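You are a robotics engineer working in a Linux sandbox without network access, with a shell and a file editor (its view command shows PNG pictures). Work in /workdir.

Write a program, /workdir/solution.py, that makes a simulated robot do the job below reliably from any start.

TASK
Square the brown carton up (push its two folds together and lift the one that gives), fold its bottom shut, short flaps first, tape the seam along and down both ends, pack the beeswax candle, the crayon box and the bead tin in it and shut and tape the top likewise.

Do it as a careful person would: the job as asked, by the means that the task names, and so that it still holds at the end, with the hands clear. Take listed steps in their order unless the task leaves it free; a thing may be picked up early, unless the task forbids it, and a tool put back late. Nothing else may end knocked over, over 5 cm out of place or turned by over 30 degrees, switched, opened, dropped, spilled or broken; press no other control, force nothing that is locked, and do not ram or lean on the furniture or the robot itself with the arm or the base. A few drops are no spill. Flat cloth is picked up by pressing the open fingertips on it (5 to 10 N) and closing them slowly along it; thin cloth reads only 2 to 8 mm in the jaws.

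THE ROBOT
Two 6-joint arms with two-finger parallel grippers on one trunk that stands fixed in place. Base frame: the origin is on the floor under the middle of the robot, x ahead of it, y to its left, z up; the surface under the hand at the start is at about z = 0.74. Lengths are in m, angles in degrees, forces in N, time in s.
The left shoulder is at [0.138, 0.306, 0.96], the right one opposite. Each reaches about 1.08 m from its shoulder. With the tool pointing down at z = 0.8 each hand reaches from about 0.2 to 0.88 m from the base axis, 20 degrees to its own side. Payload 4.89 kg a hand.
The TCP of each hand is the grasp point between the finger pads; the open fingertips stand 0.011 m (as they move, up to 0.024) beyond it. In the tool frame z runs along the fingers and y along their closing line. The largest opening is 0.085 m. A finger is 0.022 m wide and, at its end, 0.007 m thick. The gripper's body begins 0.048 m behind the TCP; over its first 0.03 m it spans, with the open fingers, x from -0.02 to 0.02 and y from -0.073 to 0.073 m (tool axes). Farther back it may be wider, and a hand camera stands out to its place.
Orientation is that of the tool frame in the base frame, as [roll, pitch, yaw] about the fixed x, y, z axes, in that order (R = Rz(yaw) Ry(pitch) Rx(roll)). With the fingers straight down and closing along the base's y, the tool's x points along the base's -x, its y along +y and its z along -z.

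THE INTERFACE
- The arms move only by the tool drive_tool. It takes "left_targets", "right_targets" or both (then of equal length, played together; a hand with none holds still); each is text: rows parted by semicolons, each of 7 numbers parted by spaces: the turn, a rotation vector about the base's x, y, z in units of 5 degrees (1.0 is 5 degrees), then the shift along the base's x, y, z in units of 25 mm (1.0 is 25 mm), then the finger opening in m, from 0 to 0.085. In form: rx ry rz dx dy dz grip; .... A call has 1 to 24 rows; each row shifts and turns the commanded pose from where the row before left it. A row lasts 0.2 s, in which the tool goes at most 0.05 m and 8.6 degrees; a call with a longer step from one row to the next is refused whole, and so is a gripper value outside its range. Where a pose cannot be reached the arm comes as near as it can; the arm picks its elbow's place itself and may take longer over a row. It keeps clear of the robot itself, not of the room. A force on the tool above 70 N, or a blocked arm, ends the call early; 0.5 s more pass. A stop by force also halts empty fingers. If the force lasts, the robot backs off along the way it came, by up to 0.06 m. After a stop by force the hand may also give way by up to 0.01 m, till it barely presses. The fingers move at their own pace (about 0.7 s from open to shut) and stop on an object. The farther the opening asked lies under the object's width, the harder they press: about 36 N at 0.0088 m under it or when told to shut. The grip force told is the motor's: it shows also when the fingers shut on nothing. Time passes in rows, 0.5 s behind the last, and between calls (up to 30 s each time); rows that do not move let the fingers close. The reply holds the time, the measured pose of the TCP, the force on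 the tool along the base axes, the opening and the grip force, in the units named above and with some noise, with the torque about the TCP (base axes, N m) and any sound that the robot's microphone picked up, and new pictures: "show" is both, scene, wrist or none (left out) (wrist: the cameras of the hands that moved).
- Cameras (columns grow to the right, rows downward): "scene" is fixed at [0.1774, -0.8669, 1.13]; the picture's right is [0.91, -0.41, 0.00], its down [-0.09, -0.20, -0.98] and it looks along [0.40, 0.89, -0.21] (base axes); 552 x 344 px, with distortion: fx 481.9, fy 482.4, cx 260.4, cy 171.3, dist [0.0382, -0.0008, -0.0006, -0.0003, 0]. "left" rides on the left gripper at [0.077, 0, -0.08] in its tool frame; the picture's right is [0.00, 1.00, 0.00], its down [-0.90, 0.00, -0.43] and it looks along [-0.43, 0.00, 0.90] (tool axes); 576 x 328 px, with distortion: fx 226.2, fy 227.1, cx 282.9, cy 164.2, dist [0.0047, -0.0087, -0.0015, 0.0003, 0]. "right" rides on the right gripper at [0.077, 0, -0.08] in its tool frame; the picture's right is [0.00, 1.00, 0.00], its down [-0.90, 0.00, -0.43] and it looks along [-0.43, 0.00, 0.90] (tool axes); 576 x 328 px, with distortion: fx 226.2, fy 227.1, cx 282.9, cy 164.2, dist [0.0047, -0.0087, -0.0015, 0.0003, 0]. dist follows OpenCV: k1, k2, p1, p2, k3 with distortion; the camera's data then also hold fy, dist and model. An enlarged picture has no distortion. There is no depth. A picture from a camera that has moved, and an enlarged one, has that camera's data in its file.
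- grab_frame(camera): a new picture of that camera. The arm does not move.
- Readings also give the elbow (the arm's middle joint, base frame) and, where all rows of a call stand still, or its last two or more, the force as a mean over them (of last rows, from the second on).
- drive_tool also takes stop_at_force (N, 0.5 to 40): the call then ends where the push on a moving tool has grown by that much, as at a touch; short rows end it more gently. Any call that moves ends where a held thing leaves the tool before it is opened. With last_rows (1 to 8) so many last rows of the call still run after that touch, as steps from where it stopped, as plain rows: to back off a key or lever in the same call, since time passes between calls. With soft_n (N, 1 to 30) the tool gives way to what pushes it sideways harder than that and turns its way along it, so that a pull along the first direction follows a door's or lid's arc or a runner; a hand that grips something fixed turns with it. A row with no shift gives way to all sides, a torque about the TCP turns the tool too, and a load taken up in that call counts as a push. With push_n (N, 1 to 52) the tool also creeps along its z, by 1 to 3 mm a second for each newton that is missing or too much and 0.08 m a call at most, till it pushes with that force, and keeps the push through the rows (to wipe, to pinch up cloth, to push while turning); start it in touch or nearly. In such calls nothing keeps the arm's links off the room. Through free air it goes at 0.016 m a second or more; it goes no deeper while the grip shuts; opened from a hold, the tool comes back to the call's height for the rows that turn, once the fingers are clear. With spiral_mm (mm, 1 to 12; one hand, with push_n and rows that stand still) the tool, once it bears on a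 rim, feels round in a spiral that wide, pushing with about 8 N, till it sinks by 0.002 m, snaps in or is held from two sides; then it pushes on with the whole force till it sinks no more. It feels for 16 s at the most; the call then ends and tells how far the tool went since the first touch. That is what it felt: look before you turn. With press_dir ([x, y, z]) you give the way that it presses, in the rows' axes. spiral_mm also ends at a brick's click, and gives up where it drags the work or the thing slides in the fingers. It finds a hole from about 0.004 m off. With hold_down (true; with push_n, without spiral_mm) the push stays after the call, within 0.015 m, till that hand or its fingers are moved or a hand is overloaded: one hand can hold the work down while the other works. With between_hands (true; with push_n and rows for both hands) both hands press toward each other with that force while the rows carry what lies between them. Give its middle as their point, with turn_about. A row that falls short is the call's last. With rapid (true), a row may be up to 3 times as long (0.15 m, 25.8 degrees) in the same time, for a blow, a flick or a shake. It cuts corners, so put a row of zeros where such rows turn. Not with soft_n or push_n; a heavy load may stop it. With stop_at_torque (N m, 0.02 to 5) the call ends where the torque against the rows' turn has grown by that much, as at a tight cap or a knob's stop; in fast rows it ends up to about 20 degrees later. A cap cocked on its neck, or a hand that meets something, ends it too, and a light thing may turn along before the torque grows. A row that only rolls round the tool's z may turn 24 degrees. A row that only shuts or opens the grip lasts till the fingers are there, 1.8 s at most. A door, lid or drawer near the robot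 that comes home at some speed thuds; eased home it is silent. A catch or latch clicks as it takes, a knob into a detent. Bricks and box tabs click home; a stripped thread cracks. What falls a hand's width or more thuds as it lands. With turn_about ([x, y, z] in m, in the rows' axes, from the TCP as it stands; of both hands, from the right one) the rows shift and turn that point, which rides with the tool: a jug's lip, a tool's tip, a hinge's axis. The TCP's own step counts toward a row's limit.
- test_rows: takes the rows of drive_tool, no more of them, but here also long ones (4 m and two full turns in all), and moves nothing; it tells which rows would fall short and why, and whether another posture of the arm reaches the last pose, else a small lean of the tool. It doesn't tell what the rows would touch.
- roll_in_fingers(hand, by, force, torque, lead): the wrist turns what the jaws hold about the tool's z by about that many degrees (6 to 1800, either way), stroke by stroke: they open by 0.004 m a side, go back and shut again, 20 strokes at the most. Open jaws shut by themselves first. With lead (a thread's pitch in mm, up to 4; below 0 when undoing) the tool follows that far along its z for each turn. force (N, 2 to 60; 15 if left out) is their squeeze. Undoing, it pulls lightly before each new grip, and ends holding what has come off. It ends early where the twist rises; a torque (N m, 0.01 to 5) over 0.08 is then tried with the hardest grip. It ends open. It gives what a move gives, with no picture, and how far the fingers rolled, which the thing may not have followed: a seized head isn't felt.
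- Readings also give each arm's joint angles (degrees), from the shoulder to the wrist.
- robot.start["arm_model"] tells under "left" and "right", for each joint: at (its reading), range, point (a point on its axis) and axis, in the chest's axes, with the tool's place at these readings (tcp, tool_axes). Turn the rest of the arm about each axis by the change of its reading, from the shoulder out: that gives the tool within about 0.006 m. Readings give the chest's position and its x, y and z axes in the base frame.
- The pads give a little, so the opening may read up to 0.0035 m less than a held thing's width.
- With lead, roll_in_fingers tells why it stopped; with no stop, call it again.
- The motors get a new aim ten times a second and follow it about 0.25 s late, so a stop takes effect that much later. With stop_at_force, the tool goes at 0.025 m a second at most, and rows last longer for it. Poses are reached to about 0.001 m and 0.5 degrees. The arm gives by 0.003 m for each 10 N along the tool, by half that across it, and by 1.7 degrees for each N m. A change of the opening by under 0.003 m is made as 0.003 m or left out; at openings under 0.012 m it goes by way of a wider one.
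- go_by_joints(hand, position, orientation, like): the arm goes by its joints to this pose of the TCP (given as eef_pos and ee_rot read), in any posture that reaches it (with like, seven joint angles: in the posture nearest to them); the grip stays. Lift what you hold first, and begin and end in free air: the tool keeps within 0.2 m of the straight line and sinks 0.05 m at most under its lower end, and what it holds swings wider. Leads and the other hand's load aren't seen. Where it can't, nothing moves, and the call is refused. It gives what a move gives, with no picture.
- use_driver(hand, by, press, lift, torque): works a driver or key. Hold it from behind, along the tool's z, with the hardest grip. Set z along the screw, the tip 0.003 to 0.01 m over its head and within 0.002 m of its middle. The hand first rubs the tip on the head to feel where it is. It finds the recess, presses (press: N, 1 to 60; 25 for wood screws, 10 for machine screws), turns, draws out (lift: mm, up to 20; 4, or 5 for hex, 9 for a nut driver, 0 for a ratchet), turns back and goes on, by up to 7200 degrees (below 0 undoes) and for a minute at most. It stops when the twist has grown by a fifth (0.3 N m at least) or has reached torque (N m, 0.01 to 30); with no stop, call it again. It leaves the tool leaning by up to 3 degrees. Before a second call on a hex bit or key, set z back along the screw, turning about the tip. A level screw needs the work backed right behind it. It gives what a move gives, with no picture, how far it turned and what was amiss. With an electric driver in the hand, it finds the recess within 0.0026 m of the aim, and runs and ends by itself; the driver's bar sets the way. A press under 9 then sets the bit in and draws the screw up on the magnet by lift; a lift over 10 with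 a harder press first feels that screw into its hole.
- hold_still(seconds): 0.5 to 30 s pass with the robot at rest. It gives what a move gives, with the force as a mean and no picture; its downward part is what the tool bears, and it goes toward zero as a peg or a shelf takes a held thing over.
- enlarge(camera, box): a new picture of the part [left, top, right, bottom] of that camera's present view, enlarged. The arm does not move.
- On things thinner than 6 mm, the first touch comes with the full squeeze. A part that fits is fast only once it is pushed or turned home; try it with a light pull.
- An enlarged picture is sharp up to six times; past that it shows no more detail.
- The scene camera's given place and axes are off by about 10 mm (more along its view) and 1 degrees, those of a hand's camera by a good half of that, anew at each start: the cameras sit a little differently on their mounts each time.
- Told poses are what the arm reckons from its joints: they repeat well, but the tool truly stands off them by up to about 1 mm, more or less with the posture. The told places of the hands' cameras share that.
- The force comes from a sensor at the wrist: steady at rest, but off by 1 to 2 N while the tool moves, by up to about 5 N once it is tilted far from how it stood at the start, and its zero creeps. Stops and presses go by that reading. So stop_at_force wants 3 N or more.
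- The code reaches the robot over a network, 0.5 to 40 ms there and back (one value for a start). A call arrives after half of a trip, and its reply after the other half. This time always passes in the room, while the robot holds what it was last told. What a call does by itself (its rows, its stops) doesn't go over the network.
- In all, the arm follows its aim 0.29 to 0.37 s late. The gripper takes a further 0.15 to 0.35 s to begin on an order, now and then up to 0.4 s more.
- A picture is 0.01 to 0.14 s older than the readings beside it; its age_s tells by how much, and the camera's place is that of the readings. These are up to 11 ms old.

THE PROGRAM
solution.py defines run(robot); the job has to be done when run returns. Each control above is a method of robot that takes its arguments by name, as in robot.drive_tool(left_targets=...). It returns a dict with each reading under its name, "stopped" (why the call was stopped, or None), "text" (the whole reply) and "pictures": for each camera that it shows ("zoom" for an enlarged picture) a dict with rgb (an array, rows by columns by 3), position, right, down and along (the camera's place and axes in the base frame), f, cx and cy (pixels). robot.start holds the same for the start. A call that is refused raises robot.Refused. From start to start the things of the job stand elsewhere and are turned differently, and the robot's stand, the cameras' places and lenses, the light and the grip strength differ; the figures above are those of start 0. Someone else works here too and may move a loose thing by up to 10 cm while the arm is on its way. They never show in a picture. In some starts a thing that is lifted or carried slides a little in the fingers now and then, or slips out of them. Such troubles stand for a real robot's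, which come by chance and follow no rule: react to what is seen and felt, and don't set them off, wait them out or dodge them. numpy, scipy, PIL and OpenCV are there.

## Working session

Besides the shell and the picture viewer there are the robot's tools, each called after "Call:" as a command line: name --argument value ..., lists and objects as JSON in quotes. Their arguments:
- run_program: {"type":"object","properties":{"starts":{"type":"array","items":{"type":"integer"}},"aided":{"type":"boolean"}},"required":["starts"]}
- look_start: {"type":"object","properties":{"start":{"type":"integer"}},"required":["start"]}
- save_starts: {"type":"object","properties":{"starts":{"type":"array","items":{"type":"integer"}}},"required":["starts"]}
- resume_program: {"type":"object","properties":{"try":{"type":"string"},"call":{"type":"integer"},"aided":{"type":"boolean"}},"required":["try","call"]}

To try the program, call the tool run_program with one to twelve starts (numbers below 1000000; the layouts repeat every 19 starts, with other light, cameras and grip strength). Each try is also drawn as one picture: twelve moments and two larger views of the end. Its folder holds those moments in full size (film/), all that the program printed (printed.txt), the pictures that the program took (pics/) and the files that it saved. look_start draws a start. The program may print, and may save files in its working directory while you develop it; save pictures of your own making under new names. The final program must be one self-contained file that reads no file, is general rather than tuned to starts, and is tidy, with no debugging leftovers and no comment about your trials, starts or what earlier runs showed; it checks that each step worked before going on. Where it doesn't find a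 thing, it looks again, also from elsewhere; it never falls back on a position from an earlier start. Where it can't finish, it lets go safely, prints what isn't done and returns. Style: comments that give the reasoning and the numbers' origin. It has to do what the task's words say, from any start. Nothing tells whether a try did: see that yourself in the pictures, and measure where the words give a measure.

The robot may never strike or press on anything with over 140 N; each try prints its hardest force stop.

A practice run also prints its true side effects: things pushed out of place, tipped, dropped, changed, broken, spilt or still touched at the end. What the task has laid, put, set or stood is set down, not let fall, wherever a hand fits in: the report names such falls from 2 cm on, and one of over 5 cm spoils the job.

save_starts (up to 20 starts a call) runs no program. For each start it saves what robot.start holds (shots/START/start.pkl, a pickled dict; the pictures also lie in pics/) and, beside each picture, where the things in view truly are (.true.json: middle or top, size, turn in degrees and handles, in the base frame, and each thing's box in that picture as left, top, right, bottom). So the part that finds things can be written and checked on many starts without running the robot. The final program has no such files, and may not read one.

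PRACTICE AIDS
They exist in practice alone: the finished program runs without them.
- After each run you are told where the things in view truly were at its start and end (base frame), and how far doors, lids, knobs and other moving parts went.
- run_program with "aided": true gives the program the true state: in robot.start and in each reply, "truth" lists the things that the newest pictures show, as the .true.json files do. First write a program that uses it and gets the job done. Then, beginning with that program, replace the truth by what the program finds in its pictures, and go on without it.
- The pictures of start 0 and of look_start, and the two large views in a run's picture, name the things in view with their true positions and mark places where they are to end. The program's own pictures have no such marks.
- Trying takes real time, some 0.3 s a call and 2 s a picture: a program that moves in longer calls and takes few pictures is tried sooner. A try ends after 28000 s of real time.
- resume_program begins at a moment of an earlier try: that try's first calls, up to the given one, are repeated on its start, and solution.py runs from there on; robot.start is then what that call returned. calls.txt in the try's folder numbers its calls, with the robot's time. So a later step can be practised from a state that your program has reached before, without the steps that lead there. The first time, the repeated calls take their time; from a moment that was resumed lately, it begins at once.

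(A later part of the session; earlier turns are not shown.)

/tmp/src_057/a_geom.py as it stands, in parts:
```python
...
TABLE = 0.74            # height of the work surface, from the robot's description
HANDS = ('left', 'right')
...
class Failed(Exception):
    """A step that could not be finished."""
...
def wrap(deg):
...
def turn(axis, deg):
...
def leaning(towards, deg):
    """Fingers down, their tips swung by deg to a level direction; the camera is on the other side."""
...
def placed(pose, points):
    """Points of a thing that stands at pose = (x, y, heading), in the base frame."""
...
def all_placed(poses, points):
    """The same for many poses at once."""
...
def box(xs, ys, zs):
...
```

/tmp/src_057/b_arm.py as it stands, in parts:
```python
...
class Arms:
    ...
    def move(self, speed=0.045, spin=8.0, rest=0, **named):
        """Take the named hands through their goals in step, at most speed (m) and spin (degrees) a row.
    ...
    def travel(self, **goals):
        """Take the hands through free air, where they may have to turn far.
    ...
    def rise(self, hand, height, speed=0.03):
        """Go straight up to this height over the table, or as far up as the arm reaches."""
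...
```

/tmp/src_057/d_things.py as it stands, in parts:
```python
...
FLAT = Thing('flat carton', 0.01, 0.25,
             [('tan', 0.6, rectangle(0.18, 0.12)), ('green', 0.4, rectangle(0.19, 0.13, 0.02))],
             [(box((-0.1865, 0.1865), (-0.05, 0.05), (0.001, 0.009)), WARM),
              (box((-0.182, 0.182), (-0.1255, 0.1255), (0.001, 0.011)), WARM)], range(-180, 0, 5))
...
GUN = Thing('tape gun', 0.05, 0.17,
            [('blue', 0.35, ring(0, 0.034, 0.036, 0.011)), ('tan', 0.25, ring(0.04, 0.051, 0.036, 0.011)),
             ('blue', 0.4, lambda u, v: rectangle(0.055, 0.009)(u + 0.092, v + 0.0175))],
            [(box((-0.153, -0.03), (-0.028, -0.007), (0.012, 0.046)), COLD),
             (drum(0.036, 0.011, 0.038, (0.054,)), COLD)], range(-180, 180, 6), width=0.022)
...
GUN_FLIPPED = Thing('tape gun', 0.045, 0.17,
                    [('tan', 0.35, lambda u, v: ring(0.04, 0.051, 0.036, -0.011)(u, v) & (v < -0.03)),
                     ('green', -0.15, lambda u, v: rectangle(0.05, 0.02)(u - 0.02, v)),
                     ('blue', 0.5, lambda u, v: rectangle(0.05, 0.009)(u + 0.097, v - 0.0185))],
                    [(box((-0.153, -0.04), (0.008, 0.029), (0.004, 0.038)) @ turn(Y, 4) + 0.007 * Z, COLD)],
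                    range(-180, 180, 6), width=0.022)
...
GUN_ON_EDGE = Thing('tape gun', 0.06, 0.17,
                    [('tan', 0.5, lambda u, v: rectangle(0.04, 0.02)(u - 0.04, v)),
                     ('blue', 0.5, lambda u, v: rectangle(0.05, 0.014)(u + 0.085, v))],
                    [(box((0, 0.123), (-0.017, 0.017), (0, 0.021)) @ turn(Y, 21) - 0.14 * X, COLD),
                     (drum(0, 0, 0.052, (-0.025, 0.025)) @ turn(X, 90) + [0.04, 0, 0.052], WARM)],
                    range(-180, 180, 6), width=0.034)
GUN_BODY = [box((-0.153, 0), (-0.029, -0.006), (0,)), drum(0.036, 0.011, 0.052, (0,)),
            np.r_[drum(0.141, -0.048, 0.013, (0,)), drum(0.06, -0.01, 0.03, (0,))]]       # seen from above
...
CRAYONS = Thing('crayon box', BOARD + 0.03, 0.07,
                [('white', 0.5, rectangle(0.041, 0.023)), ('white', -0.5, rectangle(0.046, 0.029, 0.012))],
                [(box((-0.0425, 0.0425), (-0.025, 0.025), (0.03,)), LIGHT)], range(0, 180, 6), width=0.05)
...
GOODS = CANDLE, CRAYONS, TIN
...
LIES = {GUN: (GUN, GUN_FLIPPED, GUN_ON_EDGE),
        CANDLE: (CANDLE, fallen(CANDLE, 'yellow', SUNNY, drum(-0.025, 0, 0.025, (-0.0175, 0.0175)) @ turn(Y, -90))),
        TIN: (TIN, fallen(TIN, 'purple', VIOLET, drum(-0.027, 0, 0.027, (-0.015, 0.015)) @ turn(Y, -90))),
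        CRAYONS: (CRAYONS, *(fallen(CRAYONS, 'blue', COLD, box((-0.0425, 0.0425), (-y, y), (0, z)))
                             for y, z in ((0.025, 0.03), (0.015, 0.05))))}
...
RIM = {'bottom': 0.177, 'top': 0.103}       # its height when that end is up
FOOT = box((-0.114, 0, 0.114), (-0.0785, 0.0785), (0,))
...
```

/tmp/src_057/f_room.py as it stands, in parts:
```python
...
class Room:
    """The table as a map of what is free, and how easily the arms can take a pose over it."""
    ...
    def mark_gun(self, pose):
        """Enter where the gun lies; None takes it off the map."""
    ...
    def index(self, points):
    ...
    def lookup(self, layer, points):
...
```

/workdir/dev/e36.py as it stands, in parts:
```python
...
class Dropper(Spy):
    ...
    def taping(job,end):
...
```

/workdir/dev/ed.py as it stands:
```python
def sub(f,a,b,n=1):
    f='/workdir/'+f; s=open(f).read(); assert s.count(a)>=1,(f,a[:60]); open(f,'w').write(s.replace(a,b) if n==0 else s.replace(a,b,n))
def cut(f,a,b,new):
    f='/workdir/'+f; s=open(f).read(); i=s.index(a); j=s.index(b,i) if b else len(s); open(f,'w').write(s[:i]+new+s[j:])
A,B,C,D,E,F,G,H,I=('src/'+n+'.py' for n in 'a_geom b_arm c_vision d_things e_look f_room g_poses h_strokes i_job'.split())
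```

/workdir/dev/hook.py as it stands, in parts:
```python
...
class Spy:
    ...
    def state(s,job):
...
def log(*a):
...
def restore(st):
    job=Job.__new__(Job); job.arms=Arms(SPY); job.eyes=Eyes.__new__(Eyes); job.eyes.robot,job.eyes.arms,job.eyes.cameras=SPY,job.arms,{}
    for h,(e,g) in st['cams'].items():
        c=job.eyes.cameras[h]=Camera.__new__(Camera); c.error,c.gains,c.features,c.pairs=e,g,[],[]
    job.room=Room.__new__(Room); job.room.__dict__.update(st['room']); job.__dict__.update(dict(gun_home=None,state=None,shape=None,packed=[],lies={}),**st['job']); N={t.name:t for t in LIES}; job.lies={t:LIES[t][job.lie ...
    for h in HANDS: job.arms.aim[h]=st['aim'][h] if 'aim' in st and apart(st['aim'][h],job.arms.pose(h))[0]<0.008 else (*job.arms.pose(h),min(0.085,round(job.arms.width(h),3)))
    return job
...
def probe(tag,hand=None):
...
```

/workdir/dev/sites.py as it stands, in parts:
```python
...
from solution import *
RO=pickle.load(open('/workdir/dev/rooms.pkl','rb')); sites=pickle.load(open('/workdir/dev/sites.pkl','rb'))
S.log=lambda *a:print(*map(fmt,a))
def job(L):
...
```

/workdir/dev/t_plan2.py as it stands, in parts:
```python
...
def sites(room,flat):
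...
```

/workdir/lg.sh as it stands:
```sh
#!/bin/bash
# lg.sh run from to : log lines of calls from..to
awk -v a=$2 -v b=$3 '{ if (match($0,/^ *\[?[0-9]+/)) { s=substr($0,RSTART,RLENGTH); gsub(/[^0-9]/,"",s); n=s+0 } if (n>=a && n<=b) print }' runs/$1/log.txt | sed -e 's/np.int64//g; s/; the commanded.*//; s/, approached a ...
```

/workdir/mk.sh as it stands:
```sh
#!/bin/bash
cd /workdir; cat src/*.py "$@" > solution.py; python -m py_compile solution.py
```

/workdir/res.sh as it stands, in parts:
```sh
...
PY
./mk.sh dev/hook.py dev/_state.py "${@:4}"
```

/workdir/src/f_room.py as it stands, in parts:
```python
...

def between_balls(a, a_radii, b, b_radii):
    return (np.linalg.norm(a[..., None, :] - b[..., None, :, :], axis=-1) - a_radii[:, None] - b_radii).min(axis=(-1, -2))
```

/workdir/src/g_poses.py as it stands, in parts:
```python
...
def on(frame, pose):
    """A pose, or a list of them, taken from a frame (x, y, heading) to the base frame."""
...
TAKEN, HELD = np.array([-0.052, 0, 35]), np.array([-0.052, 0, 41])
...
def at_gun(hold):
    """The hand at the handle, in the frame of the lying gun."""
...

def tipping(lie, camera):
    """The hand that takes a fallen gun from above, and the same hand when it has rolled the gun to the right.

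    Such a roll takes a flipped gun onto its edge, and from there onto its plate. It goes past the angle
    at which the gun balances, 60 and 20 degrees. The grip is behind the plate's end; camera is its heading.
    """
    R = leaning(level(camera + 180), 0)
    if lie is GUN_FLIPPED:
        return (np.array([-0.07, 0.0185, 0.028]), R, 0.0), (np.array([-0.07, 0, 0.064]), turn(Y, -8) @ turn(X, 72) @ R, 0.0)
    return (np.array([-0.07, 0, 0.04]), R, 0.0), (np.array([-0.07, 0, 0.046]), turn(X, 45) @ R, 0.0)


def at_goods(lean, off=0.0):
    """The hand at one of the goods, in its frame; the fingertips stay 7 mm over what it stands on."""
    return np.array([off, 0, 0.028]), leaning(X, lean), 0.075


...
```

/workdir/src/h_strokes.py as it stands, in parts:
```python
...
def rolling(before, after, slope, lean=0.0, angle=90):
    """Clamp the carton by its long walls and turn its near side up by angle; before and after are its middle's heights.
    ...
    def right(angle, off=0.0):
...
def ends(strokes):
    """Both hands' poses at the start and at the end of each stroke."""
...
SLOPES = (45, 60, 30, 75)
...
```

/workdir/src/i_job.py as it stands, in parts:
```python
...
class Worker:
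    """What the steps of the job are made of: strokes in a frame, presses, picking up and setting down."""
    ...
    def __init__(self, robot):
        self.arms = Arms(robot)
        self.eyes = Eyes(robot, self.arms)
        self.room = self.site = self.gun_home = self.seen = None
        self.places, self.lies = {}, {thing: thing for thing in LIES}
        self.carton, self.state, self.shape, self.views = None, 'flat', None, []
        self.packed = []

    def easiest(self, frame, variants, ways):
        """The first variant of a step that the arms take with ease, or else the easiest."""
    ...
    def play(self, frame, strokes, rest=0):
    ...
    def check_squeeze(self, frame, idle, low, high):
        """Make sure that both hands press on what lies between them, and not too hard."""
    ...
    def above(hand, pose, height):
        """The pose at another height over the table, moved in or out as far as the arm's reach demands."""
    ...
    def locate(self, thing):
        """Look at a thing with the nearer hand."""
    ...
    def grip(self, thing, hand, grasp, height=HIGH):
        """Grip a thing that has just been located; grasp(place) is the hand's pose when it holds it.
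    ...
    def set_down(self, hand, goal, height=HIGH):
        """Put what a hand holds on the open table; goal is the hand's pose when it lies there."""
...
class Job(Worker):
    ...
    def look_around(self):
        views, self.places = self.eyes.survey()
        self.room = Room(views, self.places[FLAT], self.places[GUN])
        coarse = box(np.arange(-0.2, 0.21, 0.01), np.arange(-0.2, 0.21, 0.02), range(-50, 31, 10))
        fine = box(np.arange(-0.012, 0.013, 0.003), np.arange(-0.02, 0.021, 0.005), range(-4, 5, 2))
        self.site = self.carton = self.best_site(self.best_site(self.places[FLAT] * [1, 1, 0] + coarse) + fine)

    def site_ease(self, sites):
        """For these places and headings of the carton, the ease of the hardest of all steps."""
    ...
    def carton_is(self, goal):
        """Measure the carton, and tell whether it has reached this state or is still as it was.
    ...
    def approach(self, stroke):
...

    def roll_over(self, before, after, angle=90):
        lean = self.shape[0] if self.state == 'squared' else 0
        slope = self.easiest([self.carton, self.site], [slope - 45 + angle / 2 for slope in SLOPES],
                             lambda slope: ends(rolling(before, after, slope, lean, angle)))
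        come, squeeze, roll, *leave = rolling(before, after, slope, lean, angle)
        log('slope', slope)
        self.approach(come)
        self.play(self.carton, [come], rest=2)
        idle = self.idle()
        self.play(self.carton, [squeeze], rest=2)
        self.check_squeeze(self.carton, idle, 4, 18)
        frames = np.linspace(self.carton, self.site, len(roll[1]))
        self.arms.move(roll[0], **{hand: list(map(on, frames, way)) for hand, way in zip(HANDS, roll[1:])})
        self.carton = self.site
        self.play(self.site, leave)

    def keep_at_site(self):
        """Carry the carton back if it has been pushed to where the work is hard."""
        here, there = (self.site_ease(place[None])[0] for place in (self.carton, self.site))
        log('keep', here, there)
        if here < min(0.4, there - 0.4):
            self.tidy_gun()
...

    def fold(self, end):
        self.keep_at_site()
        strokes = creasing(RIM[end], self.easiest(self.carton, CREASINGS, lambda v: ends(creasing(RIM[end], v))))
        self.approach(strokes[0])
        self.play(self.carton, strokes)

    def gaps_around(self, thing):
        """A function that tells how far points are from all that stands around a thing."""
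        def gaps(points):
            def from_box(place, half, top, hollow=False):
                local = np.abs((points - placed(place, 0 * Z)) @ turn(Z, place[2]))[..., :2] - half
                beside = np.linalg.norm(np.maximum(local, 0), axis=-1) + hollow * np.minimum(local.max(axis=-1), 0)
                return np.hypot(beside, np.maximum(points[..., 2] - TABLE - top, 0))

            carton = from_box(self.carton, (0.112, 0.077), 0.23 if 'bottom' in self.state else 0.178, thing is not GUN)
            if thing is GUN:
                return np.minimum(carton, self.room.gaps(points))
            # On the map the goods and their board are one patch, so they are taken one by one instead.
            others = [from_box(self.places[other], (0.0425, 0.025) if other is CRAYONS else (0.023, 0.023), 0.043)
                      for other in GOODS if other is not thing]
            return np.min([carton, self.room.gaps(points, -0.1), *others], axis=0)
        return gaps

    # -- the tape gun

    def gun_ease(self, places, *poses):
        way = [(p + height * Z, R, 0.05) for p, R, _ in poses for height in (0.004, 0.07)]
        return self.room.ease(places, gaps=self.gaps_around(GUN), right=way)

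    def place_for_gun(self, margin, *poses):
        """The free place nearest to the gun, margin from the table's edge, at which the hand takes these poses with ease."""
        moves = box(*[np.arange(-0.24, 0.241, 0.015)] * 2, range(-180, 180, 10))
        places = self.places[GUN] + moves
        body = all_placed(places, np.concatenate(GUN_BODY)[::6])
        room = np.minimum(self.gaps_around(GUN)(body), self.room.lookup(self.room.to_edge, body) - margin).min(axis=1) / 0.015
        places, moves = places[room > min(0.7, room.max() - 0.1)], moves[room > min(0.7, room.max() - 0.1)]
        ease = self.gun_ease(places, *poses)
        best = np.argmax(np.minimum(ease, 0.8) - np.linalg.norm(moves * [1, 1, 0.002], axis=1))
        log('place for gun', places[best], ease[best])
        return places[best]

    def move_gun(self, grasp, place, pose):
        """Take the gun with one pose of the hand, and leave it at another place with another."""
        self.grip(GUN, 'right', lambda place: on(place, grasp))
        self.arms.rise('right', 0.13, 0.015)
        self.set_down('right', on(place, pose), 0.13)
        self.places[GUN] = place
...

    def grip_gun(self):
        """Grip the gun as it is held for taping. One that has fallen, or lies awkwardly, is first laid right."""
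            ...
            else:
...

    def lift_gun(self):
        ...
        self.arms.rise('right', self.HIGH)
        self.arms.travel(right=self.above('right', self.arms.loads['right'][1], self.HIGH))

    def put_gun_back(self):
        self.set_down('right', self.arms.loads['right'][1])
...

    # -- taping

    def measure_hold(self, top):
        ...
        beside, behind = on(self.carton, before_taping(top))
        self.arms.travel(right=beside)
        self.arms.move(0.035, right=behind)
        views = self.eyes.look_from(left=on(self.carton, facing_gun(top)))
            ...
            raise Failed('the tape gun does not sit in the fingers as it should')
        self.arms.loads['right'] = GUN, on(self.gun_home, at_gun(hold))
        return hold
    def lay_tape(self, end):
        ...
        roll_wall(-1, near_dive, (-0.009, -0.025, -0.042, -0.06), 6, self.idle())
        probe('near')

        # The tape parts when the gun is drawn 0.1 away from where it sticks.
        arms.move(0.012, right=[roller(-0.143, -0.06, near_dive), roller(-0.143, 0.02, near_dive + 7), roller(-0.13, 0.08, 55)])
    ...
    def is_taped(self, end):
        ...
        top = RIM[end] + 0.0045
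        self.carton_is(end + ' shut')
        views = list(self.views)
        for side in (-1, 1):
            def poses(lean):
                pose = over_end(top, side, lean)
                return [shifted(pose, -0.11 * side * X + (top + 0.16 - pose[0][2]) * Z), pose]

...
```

Call:
resume_program --try "055_start38" --call 61 --aided true

```text
start 38: the program ran to its end; ended at 361 s after 139 calls; force stops 0; side effects: none; picture: runs/059_start38/film.png
truly, at the start (base frame, m): beeswax candle middle [0.693, 0.388, 0.765], turned -3.0 degrees; brown carton inside top [0.636, 0.169, 0.818], turned -95.0 degrees; crayon box middle [0.697, 0.475, 0.763], turned -3.0 degrees; bead tin middle [0.701, 0.563, 0.763], turned -3.0 degrees; brown carton back bottom flap middle [0.58, 0.024, 0.751], turned to 0.0 degrees (shut 90.0, open 0.0); brown carton right bottom flap middle [0.581, -0.012, 0.744], turned to -0.0 degrees (shut 90.0, open 0.0); brown carton back wall middle [0.668, 0.016, 0.751], turned to 178.0 degrees (shut 90.0, open 0.0); brown carton right wall middle [0.666, -0.019, 0.744], turned to 2.0 degrees (shut 90.0, open 0.0); brown carton right top flap middle [0.75, -0.026, 0.744], turned to -0.0 degrees (shut 90.0, open 0.0); brown carton back top flap middle [0.757, 0.009, 0.751], turned to 0.0 degrees (shut 90.0, open 0.0); blue tape gun middle [0.707, -0.202, 0.769], turned -1.0 degrees; brown carton front bottom flap middle [0.592, 0.173, 0.742], turned to 0.0 degrees (shut 90.0, open 0.0); red project board middle [0.697, 0.475, 0.744], turned -3.0 degrees; brown carton left bottom flap middle [0.599, 0.208, 0.748], turned to 0.0 degrees (shut 90.0, open 0.0); brown carton left wall middle [0.684, 0.201, 0.748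], turned to 2.0 degrees (shut 90.0, open 0.0); brown carton front top flap middle [0.769, 0.158, 0.742], turned to 0.0 degrees (shut 90.0, open 0.0)
truly, at the end (base frame, m): brown carton middle [0.707, 0.165, 0.866], turned 149.0 degrees; beeswax candle middle [0.693, 0.388, 0.765], turned -3.0 degrees; brown carton inside top [0.668, 0.099, 0.911], turned 149.0 degrees; crayon box middle [0.697, 0.475, 0.763], turned -3.0 degrees; bead tin middle [0.701, 0.563, 0.763], turned -3.0 degrees; brown carton left bottom flap middle [0.73, 0.064, 0.914], turned to 88.6 degrees (shut 90.0, open 0.0); brown carton left wall middle [0.762, 0.043, 0.866], turned to 87.7 degrees (shut 90.0, open 0.0); brown carton front bottom flap middle [0.693, 0.14, 0.942], turned to 48.8 degrees (shut 90.0, open 0.0); brown carton back bottom flap middle [0.637, 0.058, 0.946], turned to 41.4 degrees (shut 90.0, open 0.0); brown carton back wall middle [0.624, 0.036, 0.866], turned to 92.3 degrees (shut 90.0, open 0.0); brown carton left top flap middle [0.762, 0.043, 0.782], turned to 0.0 degrees (shut 90.0, open 0.0); blue tape gun middle [0.822, 0.03, 0.767], turned -88.0 degrees; brown carton right bottom flap middle [0.602, 0.137, 0.914], turned to 88.4 degrees (shut 90.0, open 0.0); leaflet middle [0.972, 0.147, 0.873], turned -84.0 degrees; brown carton front top flap middle [0.707, 0.164, 0.778], turned to 1.1 degrees (shut 90.0, open 0.0); brown carton back top flap middle [0.624, 0.036, 0.778], turned to -0.2 degrees (shut 90.0, open 0.0)
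truly, parts that move: brown carton back bottom flap turns from 90 (shut) to 0 (open) degrees: 0 at the start, 0 to 90.3 on the way, 41.4 at the end; brown carton right bottom flap turns from 90 (shut) to 0 (open) degrees: -0 at the start, -0 to 100.6 on the way, 88.4 at the end; brown carton back wall turns from 90 (shut) to 0 (open) degrees: 178 at the start, 45 to 178 on the way, 92.3 at the end; brown carton right wall turns from 90 (shut) to 0 (open) degrees: 2 at the start, 2 to 135.1 on the way, 87.7 at the end; brown carton right top flap turns from 90 (shut) to 0 (open) degrees: -0 at the start, -0 to -0 on the way, 0 at the end; brown carton back top flap turns from 90 (shut) to 0 (open) degrees: 0 at the start, -1.8 to 8.2 on the way, -0.2 at the end; brown carton front bottom flap turns from 90 (shut) to 0 (open) degrees: 0 at the start, 0 to 90 on the way, 48.8 at the end; brown carton left bottom flap turns from 90 (shut) to 0 (open) degrees: 0 at the start, 0 to 96 on the way, 88.6 at the end
tape the bottom: the tape gun has slipped out of the fingers
tape the bottom: the right hand does not reach its goal
tape the bottom: the right hand does not reach its goal
tape the bottom: the right hand does not reach its goal
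tape the bottom: the right hand does not reach its goal
"solution.py", line 1923, in main
    job.do(*step)
    ~~~~~~^^^^^^^
  File "solution.py", line 1785, in do
    raise Failed('five attempts have failed')
<run_path>.Failed: five attempts have failed
```

```bash
cd /workdir && ./lg.sh 059_start38 61 135 200 | grep -v -E 'measure|true:|bear|rip' | head -40; python dev/pk.py 3 0.9 059_start38 $(grep -E 'DROP|recognise' runs/059_start38/log.txt | sed 's/\[\([0-9]*\).*/\1/' | sed -n '3,5p')
```

```text
[61 t=112] STEP tape the bottom
drop after 0.6009001849608889
[61 t=112] keep 1.3459 1.3198
[64 t=117] recognise tape gun [[[0.7058, -0.2031, -1.1318], 0.994], [[0.7073, -0.238, -0.6858], 0.71], [[0.4606, -0.0827, 83.9894], 0.3616]]
[72 t=132] carton bottom folded [0.6364, 0.0976, 0.3648, 1.3986, 45.9995, 43.7372, 86.9209, 87.0029] 0.8176
[72 t=132] STEP gun
    76 heard: thud
[79 t=0] DROP at [ 0.71 -0.1   1.13] -> [0.822, 0.03, 0.767] -88.0 176 | ghtW=88 c=[0.637, 0.176, 0.866] yaw=-179.0 tilt=90
[80 t=145] MISHAP tape the bottom the tape gun has slipped out of the fingers
[87 t=153] carton bottom folded [0.6346, 0.0986, 0.4153, 2.1452, 48.8712, 43.6575, 86.8571, 86.9132] 0.8523
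[100 t=174] tape [0.09, 0.31, 0.31, 0.27, 0.01, 0.0, 0.0, 0.0, 0.34, 0.25, 0.15, 0.0, 0.0, 0.0, 0.0, 0.0, 0.0]
drop after 1.246312979916147
[100 t=174] keep 1.25 1.3198
[102 t=179] recognise tape gun [[[0.4698, -0.0659, 108.4959], 0.0427], [[0.8173, 0.044, -88.814], 0.9321], [[0.7564, 0.0822, -134.0348], 0.4739]]
[104 t=181] recognise tape gun [[[0.5669, -0.0022, 72.4266], 0.044], [[0.8235, 0.0457, -84.3982], 0.9138], [[0.7571, 0.1943, 138.0357], 0.4568]]
[104 t=181] place for gun [0.7335, -0.0743, -14.3982] 0.8602
    106 right hand out of reach: row 3 (row 3: joint 3 at its end (1 is at the shoulder); short by 0.012 m and 0.0 degrees)
[106 t=188] MISHAP tape the bottom the right hand does not reach its goal
    108 right hand out of reach: row 2 (row 2: joint 3 at its end (1 is at the shoulder); short by 0.014 m and 0.0 degrees)
[113 t=197] carton bottom folded [0.6439, 0.1034, -7.3912, 2.5302, 49.3185, 43.2982, 86.8158, 86.9039] 0.8393
[125 t=218] tape [0.13, 0.28, 0.3, 0.34, 0.66, 0.72, 1.17, 0.42, 0.34, 0.25, 0.15, 0.0, 0.01, 0.0, 0.0, 0.0, 0.0]
[125 t=218] keep 1.1408 1.3198
[128 t=227] recognise tape gun [[[0.6437, 0.2189, -90.3762], 0.0452], [[0.8216, 0.0285, -88.0205], 0.9931], [[0.6952, 0.1866, -86.5858], 0.3983]]
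[128 t=227] place for gun [0.7316, -0.0465, -8.0205] 1.1261
    131 right hand out of reach: row 5 (row 5: joint 3 at its end (1 is at the shoulder); short by 0.034 m and 0.0 degrees)
[131 t=239] MISHAP tape the bottom the right hand does not reach its goal
    133 right hand out of reach: row 2 (row 2: joint 3 at its end (1 is at the shoulder); short by 0.014 m and 0.0 degrees)
```

View /workdir/m.png

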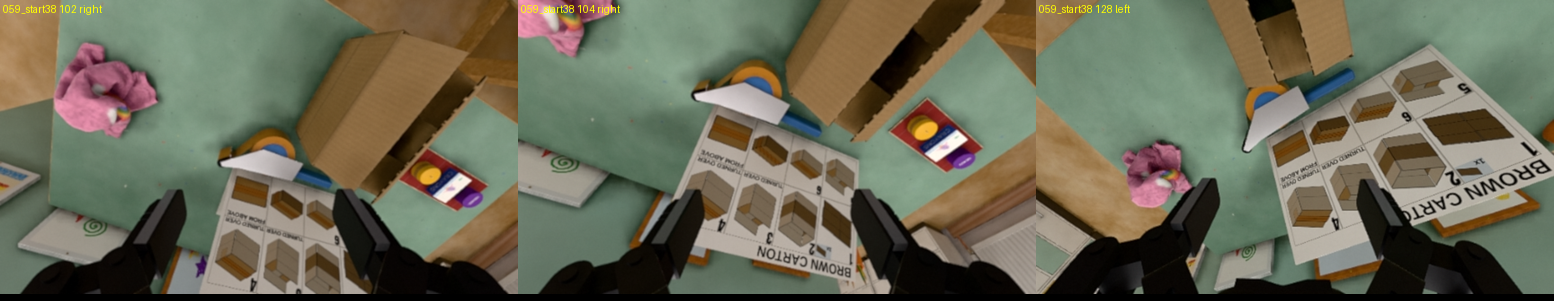

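```bash
cd /workdir && cat > /tmp/ed5.py <<'E'
import sys; sys.path.insert(0,'/workdir/dev')
from ed import *
cut(G,'def tipping(lie, camera):','def at_goods(','''def at_handle(lie):
    """The ways to take the gun from above, as it lies: with the camera to the back or the front, and at a slant."""
    point = {GUN: (-0.052, -0.0175, 0.029), GUN_FLIPPED: (-0.07, 0.0185, 0.028), GUN_ON_EDGE: (-0.07, 0, 0.04)}[lie]
    return [(np.array(point), turn(Y, -lean) @ leaning(side * X, 0), 0.0)
            for side, lean in ((1, 0), (1, 20), (-1, 0), (-1, 20), (1, 35), (-1, 35), (1, -25))]


def tipped(lie, grasp):
    """The hand when it has rolled a fallen gun to the right.

    Such a roll takes a flipped gun onto its edge, and from there onto its plate. It goes past the angle
    at which the gun balances, 60 and 20 degrees.
    """
    height, roll = (0.064, turn(Y, -8) @ turn(X, 72)) if lie is GUN_FLIPPED else (0.046, turn(X, 45))
    return np.array([-0.07, 0, height]), roll @ grasp[1], 0.0


''')
sub(I,"self.room = self.site = self.gun_home = self.seen = None","self.room = self.site = self.gun_home = self.gun_rest = self.seen = None")
sub(I,"        self.packed = []\n","        self.packed, self.taped = [], []\n")
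sub(I,"        self.room = Room(views, self.places[FLAT], self.places[GUN])\n","        self.room = Room(views, self.places[FLAT], self.places[GUN])\n        self.gun_home, self.gun_rest = self.places[GUN].copy(), self.places[GUN].copy()\n")
cut(I,"    def roll_over(self","    def fold(self",'''    def roll_over(self, before, after, angle=90, goal=None):
        """Turn the carton over by angle between both hands, and set it down at the goal, or else at the site."""
        lean, goal = self.shape[0] if self.state == 'squared' else 0, self.site if goal is None else goal
        slope = self.easiest([self.carton, goal], [slope - 45 + angle / 2 for slope in SLOPES],
                             lambda slope: ends(rolling(before, after, slope, lean, angle)))
        come, squeeze, roll, *leave = rolling(before, after, slope, lean, angle)
        log('slope', slope, goal)
        self.approach(come)
        self.play(self.carton, [come], rest=2)
        idle = self.idle()
        self.play(self.carton, [squeeze], rest=2)
        self.check_squeeze(self.carton, idle, 4, 18)
        frames = np.linspace(self.carton, goal, len(roll[1]))
        self.arms.move(roll[0], **{hand: list(map(on, frames, way)) for hand, way in zip(HANDS, roll[1:])})
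        self.carton = goal
        self.play(goal, leave)

    def clamp_height(self):
        return RIM[self.state.split()[0]] - 0.04

    def carry_to(self, goal):
        self.carton_is(self.state)
        self.roll_over(self.clamp_height(), self.clamp_height(), 0, goal)
        self.carton_is(self.state)

    def keep_at_site(self):
        """Carry the carton back if it has been pushed to where the work is hard."""
        here, there = (self.site_ease(place[None])[0] for place in (self.carton, self.site))
        log('keep', here, there)
        if here < min(0.4, there - 0.4):
            self.tidy_gun()
            self.carry_to(self.site)

    def make_way(self):
        """Carry the carton away from a gun that has fallen too close to it."""
        goals = self.carton + box(np.arange(-0.15, 0.151, 0.01), np.arange(-0.2, 0.21, 0.02), (0,))
        self.room.mark_gun(self.places[GUN])
        first, *later = (self.room.gaps(all_placed(self.carton + share * (goals - self.carton), FOOT)).min(axis=1)
                         for share in (0, 0.33, 0.66, 1))
        self.room.mark_gun(None)
        goals = goals[(np.min(later, axis=0) >= np.minimum(first, 0.01))
                      & (self.room.lookup(self.room.to_edge, all_placed(goals, FOOT)).min(axis=1) > 0)]
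        ease = np.max([self.room.ease(goals, **ends(rolling(*[self.clamp_height()] * 2, slope - 45, angle=0)))
                       for slope in SLOPES], axis=0)
        handle = placed(self.places[GUN], -0.06 * X)
        gap = np.array([from_box(handle, goal, (0.114, 0.0785), 0.23) for goal in goals])
        score = np.minimum(ease, 0.5) + 10 * np.minimum(gap, 0.14) - np.linalg.norm(goals - self.carton, axis=1)
        log('make way', goals[score.argmax()], ease[score.argmax()], gap[score.argmax()])
        self.carry_to(goals[score.argmax()])

''')
cut(I,"    def gaps_around(self","    # -- taping",'''    def gaps_around(self, thing):
        """A function that tells how far points are from all that stands around a thing."""
        def gaps(points):
            carton = from_box(points, self.carton, (0.112, 0.077), 0.178 if 'top' in self.state else 0.23, thing is not GUN)
            if thing is GUN:
                return np.minimum(carton, self.room.gaps(points))
            # On the map the goods and their board are one patch, so they are taken one by one instead.
            others = [from_box(points, self.places[other], (0.0425, 0.025) if other is CRAYONS else (0.023, 0.023), 0.043)
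                      for other in GOODS if other is not thing]
            return np.min([carton, self.room.gaps(points, -0.1), *others], axis=0)
        return gaps

    # -- the tape gun

    def gun_ease(self, places, hand='right', poses=(at_gun(TAKEN), at_gun(HELD))):
        way = [(p + height * Z, R, opening) for p, R, _ in poses for height, opening in ((0.004, 0.05), (0.07, 0.085), (0.17, 0.085))]
        return self.room.ease(places, gaps=self.gaps_around(GUN), **{hand: way})

    def place_for_gun(self, hand, pose, margin=-0.03):
        """The free place nearest to the gun's home at which a hand takes this pose, and the gun is easy to take for taping.

        The gun keeps margin from the table's edge, and leaves the site free.
        """
        moves = box(*[np.arange(-0.24, 0.241, 0.015)] * 2, range(-180, 180, 10))
        body = all_placed(self.gun_home + moves, np.concatenate(GUN_BODY)[::6])
        room = np.min([self.gaps_around(GUN)(body), from_box(body, self.site, (0.13, 0.11), 0.2),
                       self.room.lookup(self.room.to_edge, body) - margin], axis=(0, 2))
        moves = moves[room > min(0.01, room.max() - 0.002)]
        ease, taking = self.gun_ease(self.gun_home + moves, hand, [pose]), self.gun_ease(self.gun_home + moves)
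        best = np.argmax(5 * np.minimum(ease, 0.5) + np.clip(taking, -1, 0.6) - np.linalg.norm(moves * [1, 1, 0.002], axis=1))
        log('place for gun', hand, self.gun_home + moves[best], moves[best], ease[best], taking[best])
        return self.gun_home + moves[best]

    def lift_gun(self, hand='right', height=Worker.HIGH):
        self.arms.rise(hand, 0.06, 0.008)
        self.arms.rise(hand, height)
        self.arms.travel(**{hand: self.above(hand, self.arms.aim[hand], height)})

    def lay_gun_better(self):
        """Bring the gun nearer to lying well. The right hand also tips a fallen one; the left only fetches it."""
        lie, here = self.lies[GUN], self.places[GUN]
        ease, hand, grasp = max(((self.gun_ease(here, hand, [grasp])[0], hand, grasp) for hand in HANDS[::-1]
                                 for grasp in at_handle(lie)), key=lambda option: min(option[0], 0.4))
        log('lay better', LIES[GUN].index(lie), ease, hand, grasp[1][:, 2], grasp[1][:, 0])
        if ease < 0:
            return self.make_way()
        if hand == 'right' and lie is not GUN:
            pose = tipped(lie, grasp)
            place = self.place_for_gun(hand, pose, 0.04)
        else:
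            pose = grasp[0], turn(Y, -3) @ grasp[1], 0.0        # it sags in the fingers
            place = self.place_for_gun(hand, pose)
        height = 0.13 if np.all(np.abs(wrap(place - here)) < (0.1, 0.1, 30)) else self.HIGH
        self.grip(GUN, hand, lambda place: on(place, grasp))
        self.lift_gun(hand, height)
        self.set_down(hand, on(place, pose), height)
        self.places[GUN] = place

    def grip_gun(self):
        """Grip the gun as it is held for taping. One that has fallen, or lies awkwardly, is first laid right."""
        self.room.mark_gun(None)
        for _ in range(7):
            self.locate(GUN)
            if self.lies[GUN] is GUN and self.gun_ease(self.places[GUN])[0] > 0.3:
                break
            self.lay_gun_better()
        else:
            raise Failed('the tape gun does not lie so that it can be taken')
        self.gun_rest = self.place_for_gun('right', at_gun(HELD))
        self.grip(GUN, 'right', lambda place: on(place, at_gun(TAKEN)))
        self.arms.loads['right'] = GUN, on(self.gun_rest, at_gun(HELD))

    def put_gun_back(self):
        self.set_down('right', self.arms.loads['right'][1])
        self.places[GUN] = self.gun_rest.copy()

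    def gun_rests(self):
        off = self.places[GUN] - self.gun_rest
        return self.lies[GUN] is GUN and np.hypot(*off[:2]) < 0.02 and abs(wrap(off[2])) < 10

    def tidy_gun(self):
        if not self.gun_rests():
            self.grip_gun()
            self.lift_gun()
            self.put_gun_back()

    def gun_is_back(self):
        self.locate(GUN)
        self.room.mark_gun(self.places[GUN])
        return self.gun_rests()

''')
sub(I,"self.arms.loads['right'] = GUN, on(self.gun_home, at_gun(hold))","self.arms.loads['right'] = GUN, on(self.gun_rest, at_gun(hold))")
sub(I,"        self.arms.travel(right=beside)\n","        self.arms.travel(right=self.above('right', self.arms.loads['right'][1], self.HIGH))\n        self.arms.travel(right=beside)\n")
sub(I,"        probe('near')\n","        probe('near')\n        self.taped.append(end)\n")
sub(I,'''        self.keep_at_site()
        self.grip_gun()
        self.carton_is(self.state)
''','''        self.lay_gun_right()
        self.keep_at_site()
        self.grip_gun()
        self.carton_is(self.state)
''')
cut(I,"    def grip_gun(self):","        self.gun_rest = self.place",'''    def lay_gun_right(self):
        """Find the gun. If it has fallen, or lies awkwardly, lay it so that it can be taken for taping."""
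        self.room.mark_gun(None)
        for _ in range(7):
            self.locate(GUN)
            if self.lies[GUN] is GUN and self.gun_ease(self.places[GUN])[0] > 0.3:
                return
            self.lay_gun_better()
        raise Failed('the tape gun does not lie so that it can be taken')

    def grip_gun(self):
''')
sub(I,"        if not self.gun_rests():\n            self.grip_gun()","        if not self.gun_rests():\n            self.lay_gun_right()\n            self.grip_gun()")
sub(I,'''        """Carry the carton back if it has been pushed to where the work is hard."""''','''        """Carry the carton back if it has been pushed to where the work is hard; tells if it had to."""''')
sub(I,"            self.carry_to(self.site)\n","            self.carry_to(self.site)\n            return True\n")
sub(I,"        self.keep_at_site()\n        self.grip_gun()","        if self.keep_at_site():\n            self.lay_gun_right()\n        self.grip_gun()")
sub(I,'''        self.carton_is(end + ' shut')
        views = list(self.views)
''','''        self.carton_is(end + ' shut')
        if end not in self.taped:
            return False
        self.taped.remove(end)
        views = list(self.views)
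''')
sub(F,"def between_balls(",'''def from_box(points, place, half, top, hollow=False):
    """How far points are from a box on the table; inside a hollow one they are below 0."""
    local = np.abs((points - placed(place, 0 * Z)) @ turn(Z, place[2]))[..., :2] - half
    beside = np.linalg.norm(np.maximum(local, 0), axis=-1) + hollow * np.minimum(local.max(axis=-1), 0)
    return np.hypot(beside, np.maximum(points[..., 2] - TABLE - top, 0))


def between_balls(''')
sub(F,'''"""How far points are from a box on the table; inside a hollow one they are below 0."""''','''"""How far points are from a box on the table, or from the walls of a hollow one."""''')
sub('dev/hook.py',"dict(gun_home=None,state=None,","dict(taped=[],state=None,")
sub('dev/hook.py',"    for h in HANDS: job.arms.aim[h]=st","    if job.gun_home is None: job.gun_home=job.places[GUN].copy()\n    if not hasattr(job,'gun_rest'): job.gun_rest=job.gun_home.copy()\n    for h in HANDS: job.arms.aim[h]=st")
E
python /tmp/ed5.py && ./mk.sh dev/hook.py && cat > /tmp/t34.py <<'E'
import sys; sys.path.insert(0,'/workdir/dev')
from sites import *
for L in range(19):
    j=job(L); j.site=j.carton=np.array(sites[L]); j.state='bottom folded'; j.gun_home=j.places[GUN]; j.room.mark_gun(None); S.log=lambda *a:None
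    t=time.time(); p=j.place_for_gun('right',at_gun(HELD)); o=f'L{L} ease {j.gun_ease(j.gun_home)[0]:.1f} rest {np.round(p-j.gun_home,2)} {time.time()-t:.1f}s'
    for lie in (GUN_FLIPPED,GUN_ON_EDGE):
        pose=tipped(lie,at_handle(lie)[0]); p=j.place_for_gun('right',pose,0.04); o+=f' | {np.round(p-j.gun_home,2)} {j.gun_ease(p,"right",[pose])[0]:.1f} {j.gun_ease(p)[0]:.1f}'
    pose=at_handle(GUN)[0]; p=j.place_for_gun('left',pose); o+=f' | left {np.round(p-j.gun_home,2)} {j.gun_ease(p,"left",[pose])[0]:.1f} {j.gun_ease(p)[0]:.1f}'
    print(o.replace('  ',' ').replace('  ',' ').replace('0.','.').replace('[ ','['))
E
python /tmp/t34.py
```

```text
L0 ease 1.9 rest [. . .] .9s | [. . .] 1.1 1.9 | [. . .] 2.7 1.9 | left [. . .] 1.1 1.9
L1 ease 1.9 rest [. . .] .9s | [.02 . . ] .9 1.9 | [.02 . . ] 2.7 1.9 | left [. . .] 2.1 1.9
L2 ease 1.9 rest [. . .] .9s | [. . .] 1.4 1.9 | [. . .] 2.8 1.9 | left [. . .] .9 1.9
L3 ease 1.9 rest [. . .] .9s | [.02 . . ] .9 1.9 | [.02 . . ] 2.7 1.9 | left [. . .] 2.0 1.9
L4 ease 1.9 rest [. . .] .7s | [.02 . 1. ] 2.0 1.9 | [.02 . 1. ] 3.1 1.9 | left [-.01 .02 -1. ] .7 1.9
L5 ease 1.9 rest [. . .] .9s | [.03 . 1. ] 2.1 1.9 | [.03 . 1. ] 3.2 1.9 | left [-.01 .02 . ] .9 1.9
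L6 ease 1.5 rest [. . .] 1.0s | [.05 . . ] .9 1.9 | [.05 . . ] 2.4 1.9 | left [. . .] 4.0 1.5
L7 ease 1.9 rest [. . .] 1.0s | [.03 . . ] 1.1 1.9 | [.03 . . ] 2.7 1.9 | left [. . .] 1.7 1.9
L8 ease -2.2 rest [.03 . -2. ] 1.2s | [.05 -.03 -1. ] 1.5 .6 | [.05 -.03 -1. ] 1.5 .6 | left [-.04 .18 -7. ] .7 .8
L9 ease 1.9 rest [. . .] .8s | [.02 .02 1. ] 1.5 1.9 | [.02 .02 1. ] 2.9 1.9 | left [-.03 . -1. ] .5 1.9
L10 ease 1.9 rest [. . .] .9s | [.02 . . ] 1.0 1.9 | [.02 . . ] 2.7 1.9 | left [. . .] .8 1.9
L11 ease 1.9 rest [. . .] .7s | [.05 . . ] 1.1 1.9 | [.05 . . ] 2.7 1.9 | left [. . .] 2.5 1.9
L12 ease 1.9 rest [. . .] 1.1s | [. . .] 1.7 1.9 | [. . .] 2.9 1.9 | left [. . .] 1.6 1.9
L13 ease 1.9 rest [. . .] .9s | [.03 . 1. ] .7 1.9 | [.02 . . ] 1.0 1.9 | left [. . .] 1.3 1.9
L14 ease 1.9 rest [. . .] 1.0s | [.03 . 1. ] 1.2 1.9 | [.03 . 1. ] 2.7 1.9 | left [. . .] 1.1 1.9
L15 ease 1.9 rest [. . .] 1.1s | [. . .] .9 1.9 | [. . .] 2.7 1.9 | left [. . .] 2.5 1.9
L16 ease 1.9 rest [. . .] .9s | [.02 . . ] .9 1.9 | [.02 . . ] 2.7 1.9 | left [. . .] 2.9 1.9
L17 ease 1.9 rest [. . .] 1.0s | [. . .] 1.2 1.9 | [. . .] 2.7 1.9 | left [. . .] 1.5 1.9
L18 ease 1.9 rest [. . .] 1.1s | [.02 . . ] .9 1.9 | [.02 . . ] 2.7 1.9 | left [. . .] 2.4 1.9
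```

```bash
cd /workdir && python - <<'E'
import sys; sys.path.insert(0,'dev')
from ed import *
sub(I,'''"""Carry the carton away from a gun that has fallen too close to it."""
''','''"""Carry the carton away from a gun that has fallen too close to it; tells if it had to."""
        handle = placed(self.places[GUN], -0.06 * X)
        if from_box(handle, self.carton, (0.114, 0.0785), 0.23) > 0.12:
            return False
''')
sub(I,"        handle = placed(self.places[GUN], -0.06 * X)\n        gap =","        gap =")
sub(I,"        self.carry_to(goals[score.argmax()])\n","        self.carry_to(goals[score.argmax()])\n        return True\n")
sub(I,"        if ease < 0:\n            return self.make_way()\n","        if ease < 0.1 and self.make_way():\n            return\n        if ease < -0.7:\n            raise Failed('no hand gets at the tape gun')\n")
E
./res.sh 055_start38 61 - dev/e37.py
```

```text
state from runs/055_start38/state_61.pkz
```

Call:
resume_program --try "055_start38" --call 61 --aided true

```text
start 38: the program ran to its end; ended at 898 s after 435 calls; force stops 0; side effects: none; picture: runs/060_start38/film.png
truly, at the start (base frame, m): beeswax candle middle [0.693, 0.388, 0.765], turned -3.0 degrees; brown carton inside top [0.636, 0.169, 0.818], turned -95.0 degrees; crayon box middle [0.697, 0.475, 0.763], turned -3.0 degrees; bead tin middle [0.701, 0.563, 0.763], turned -3.0 degrees; brown carton back bottom flap middle [0.58, 0.024, 0.751], turned to 0.0 degrees (shut 90.0, open 0.0); brown carton right bottom flap middle [0.581, -0.012, 0.744], turned to -0.0 degrees (shut 90.0, open 0.0); brown carton back wall middle [0.668, 0.016, 0.751], turned to 178.0 degrees (shut 90.0, open 0.0); brown carton right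 wall middle [0.666, -0.019, 0.744], turned to 2.0 degrees (shut 90.0, open 0.0); brown carton right top flap middle [0.75, -0.026, 0.744], turned to -0.0 degrees (shut 90.0, open 0.0); brown carton back top flap middle [0.757, 0.009, 0.751], turned to 0.0 degrees (shut 90.0, open 0.0); blue tape gun middle [0.707, -0.202, 0.769], turned -1.0 degrees; brown carton front bottom flap middle [0.592, 0.173, 0.742], turned to 0.0 degrees (shut 90.0, open 0.0); red project board middle [0.697, 0.475, 0.744], turned -3.0 degrees; brown carton left bottom flap middle [0.599, 0.208, 0.748], turned to 0.0 degrees (shut 90.0, open 0.0); brown carton left wall middle [0.684, 0.201, 0.748], turned to 2.0 degrees (shut 90.0, open 0.0); brown carton front top flap middle [0.769, 0.158, 0.742], turned to 0.0 degrees (shut 90.0, open 0.0)
truly, at the end (base frame, m): brown carton middle [0.638, 0.178, 0.792], turned 0.0 degrees; red project board middle [0.697, 0.475, 0.744], turned -3.0 degrees
truly, parts that move: brown carton back bottom flap turns from 90 (shut) to 0 (open) degrees: 0 at the start, 0 to 90.3 on the way, 90 at the end; brown carton right bottom flap turns from 90 (shut) to 0 (open) degrees: -0 at the start, -0 to 90 on the way, 89.7 at the end; brown carton back wall turns from 90 (shut) to 0 (open) degrees: 178 at the start, 90.1 to 178 on the way, 90.2 at the end; brown carton right wall turns from 90 (shut) to 0 (open) degrees: 2 at the start, 2 to 89.9 on the way, 89.8 at the end; brown carton right top flap turns from 90 (shut) to 0 (open) degrees: -0 at the start, -0 to 95.6 on the way, 89.8 at the end; brown carton back top flap turns from 90 (shut) to 0 (open) degrees: 0 at the start, 0 to 90.1 on the way, 89.9 at the end; brown carton front bottom flap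 turns from 90 (shut) to 0 (open) degrees: 0 at the start, 0 to 90.3 on the way, 90 at the end; brown carton left bottom flap turns from 90 (shut) to 0 (open) degrees: 0 at the start, 0 to 90 on the way, 89.7 at the end
tape the bottom: the tape gun has slipped out of the fingers
tape the bottom: the tape gun has slipped out of the fingers
tape the top: the tape gun has slipped out of the fingers
DONE
```

```bash
cd /workdir && cat > dr.sh <<'E'
#!/bin/bash
# drops and their recovery
for d in runs/$1_start*; do echo "== $d"; grep -E 'MISHAP|DROP|HOOK|make way|lay better|DONE|blocked|limit|Error|Failed' $d/log.txt | grep -v 'has slipped out' | sed -E 's/ t=[0-9]+//; s/; the commanded.*//; s/\|.*c=/| c=/; s/(lay better [0-9] -?[0-9]\.[0-9])[0-9]* (.).*/\1\2/; s/(\.[0-9]{2})[0-9]+/\1/g; s/0\.([0-9])/.\1/g; s/, / /g; s/ tilt=90//; s/MISHAP (tape|put) the [a-z]* /! /' | cut -c1-110 | tr '\n' ';' | sed 's/;\(\[[0-9]*\] DROP\)/\n\1/g'; echo; done
E
chmod +x dr.sh; ./dr.sh 060; grep unmoved runs/060_start38/log.txt | cut -c1-90
```

```text
== runs/060_start38
[77] DROP at [ .65 -.22  1.04] -> [.65 -.31 .76] 46.0 0 | c=[.63 .17 .86] yaw=-179.0
[106] DROP at [ .73 -.06  1.16] -> [.75 -.02 .78] -111.0 90 | c=[.63 .17 .86] yaw=-179.0;[117] lay better 2 -1.3r;[117] make way [.63 .25 .23] 2.57 .15;[135] lay better 2 1.2r
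[454] DROP at [ .62 -.18  1.05] -> [.57 -.14 .76] -5.0 0 | 0 frontT=90 leftT=90 leftW=90 rightT=90 rightW=90 ;[496] DONE;
[123 t=211] unmoved bottom folded [-0.0011, 0.004, 0.1303] 0.4235
[177 t=315] unmoved bottom folded [-0.0015, 0.0039, 0.3885] 0.516
[205 t=367] unmoved bottom folded [-0.0018, 0.0002, 0.4388] 0.5826
[279 t=508] unmoved bottom shut [0.0018, 0.0, -0.3602] 0.6247
[292 t=531] unmoved on its end [-0.0011, 0.0006, -3.1479] 0.5102
[314 t=572] unmoved top open [0.0002, -0.0015, -0.1401] 0.6807
[337 t=616] unmoved top open [-0.0003, -0.0019, -0.2942] 0.5427
[360 t=655] unmoved top open [0.0054, -0.0009, -0.1595] 0.8344
[374 t=673] unmoved top open [0.0019, -0.0019, -0.2114] 0.6931
[405 t=733] unmoved top folded [0.0017, -0.0001, 0.5311] 0.572
```

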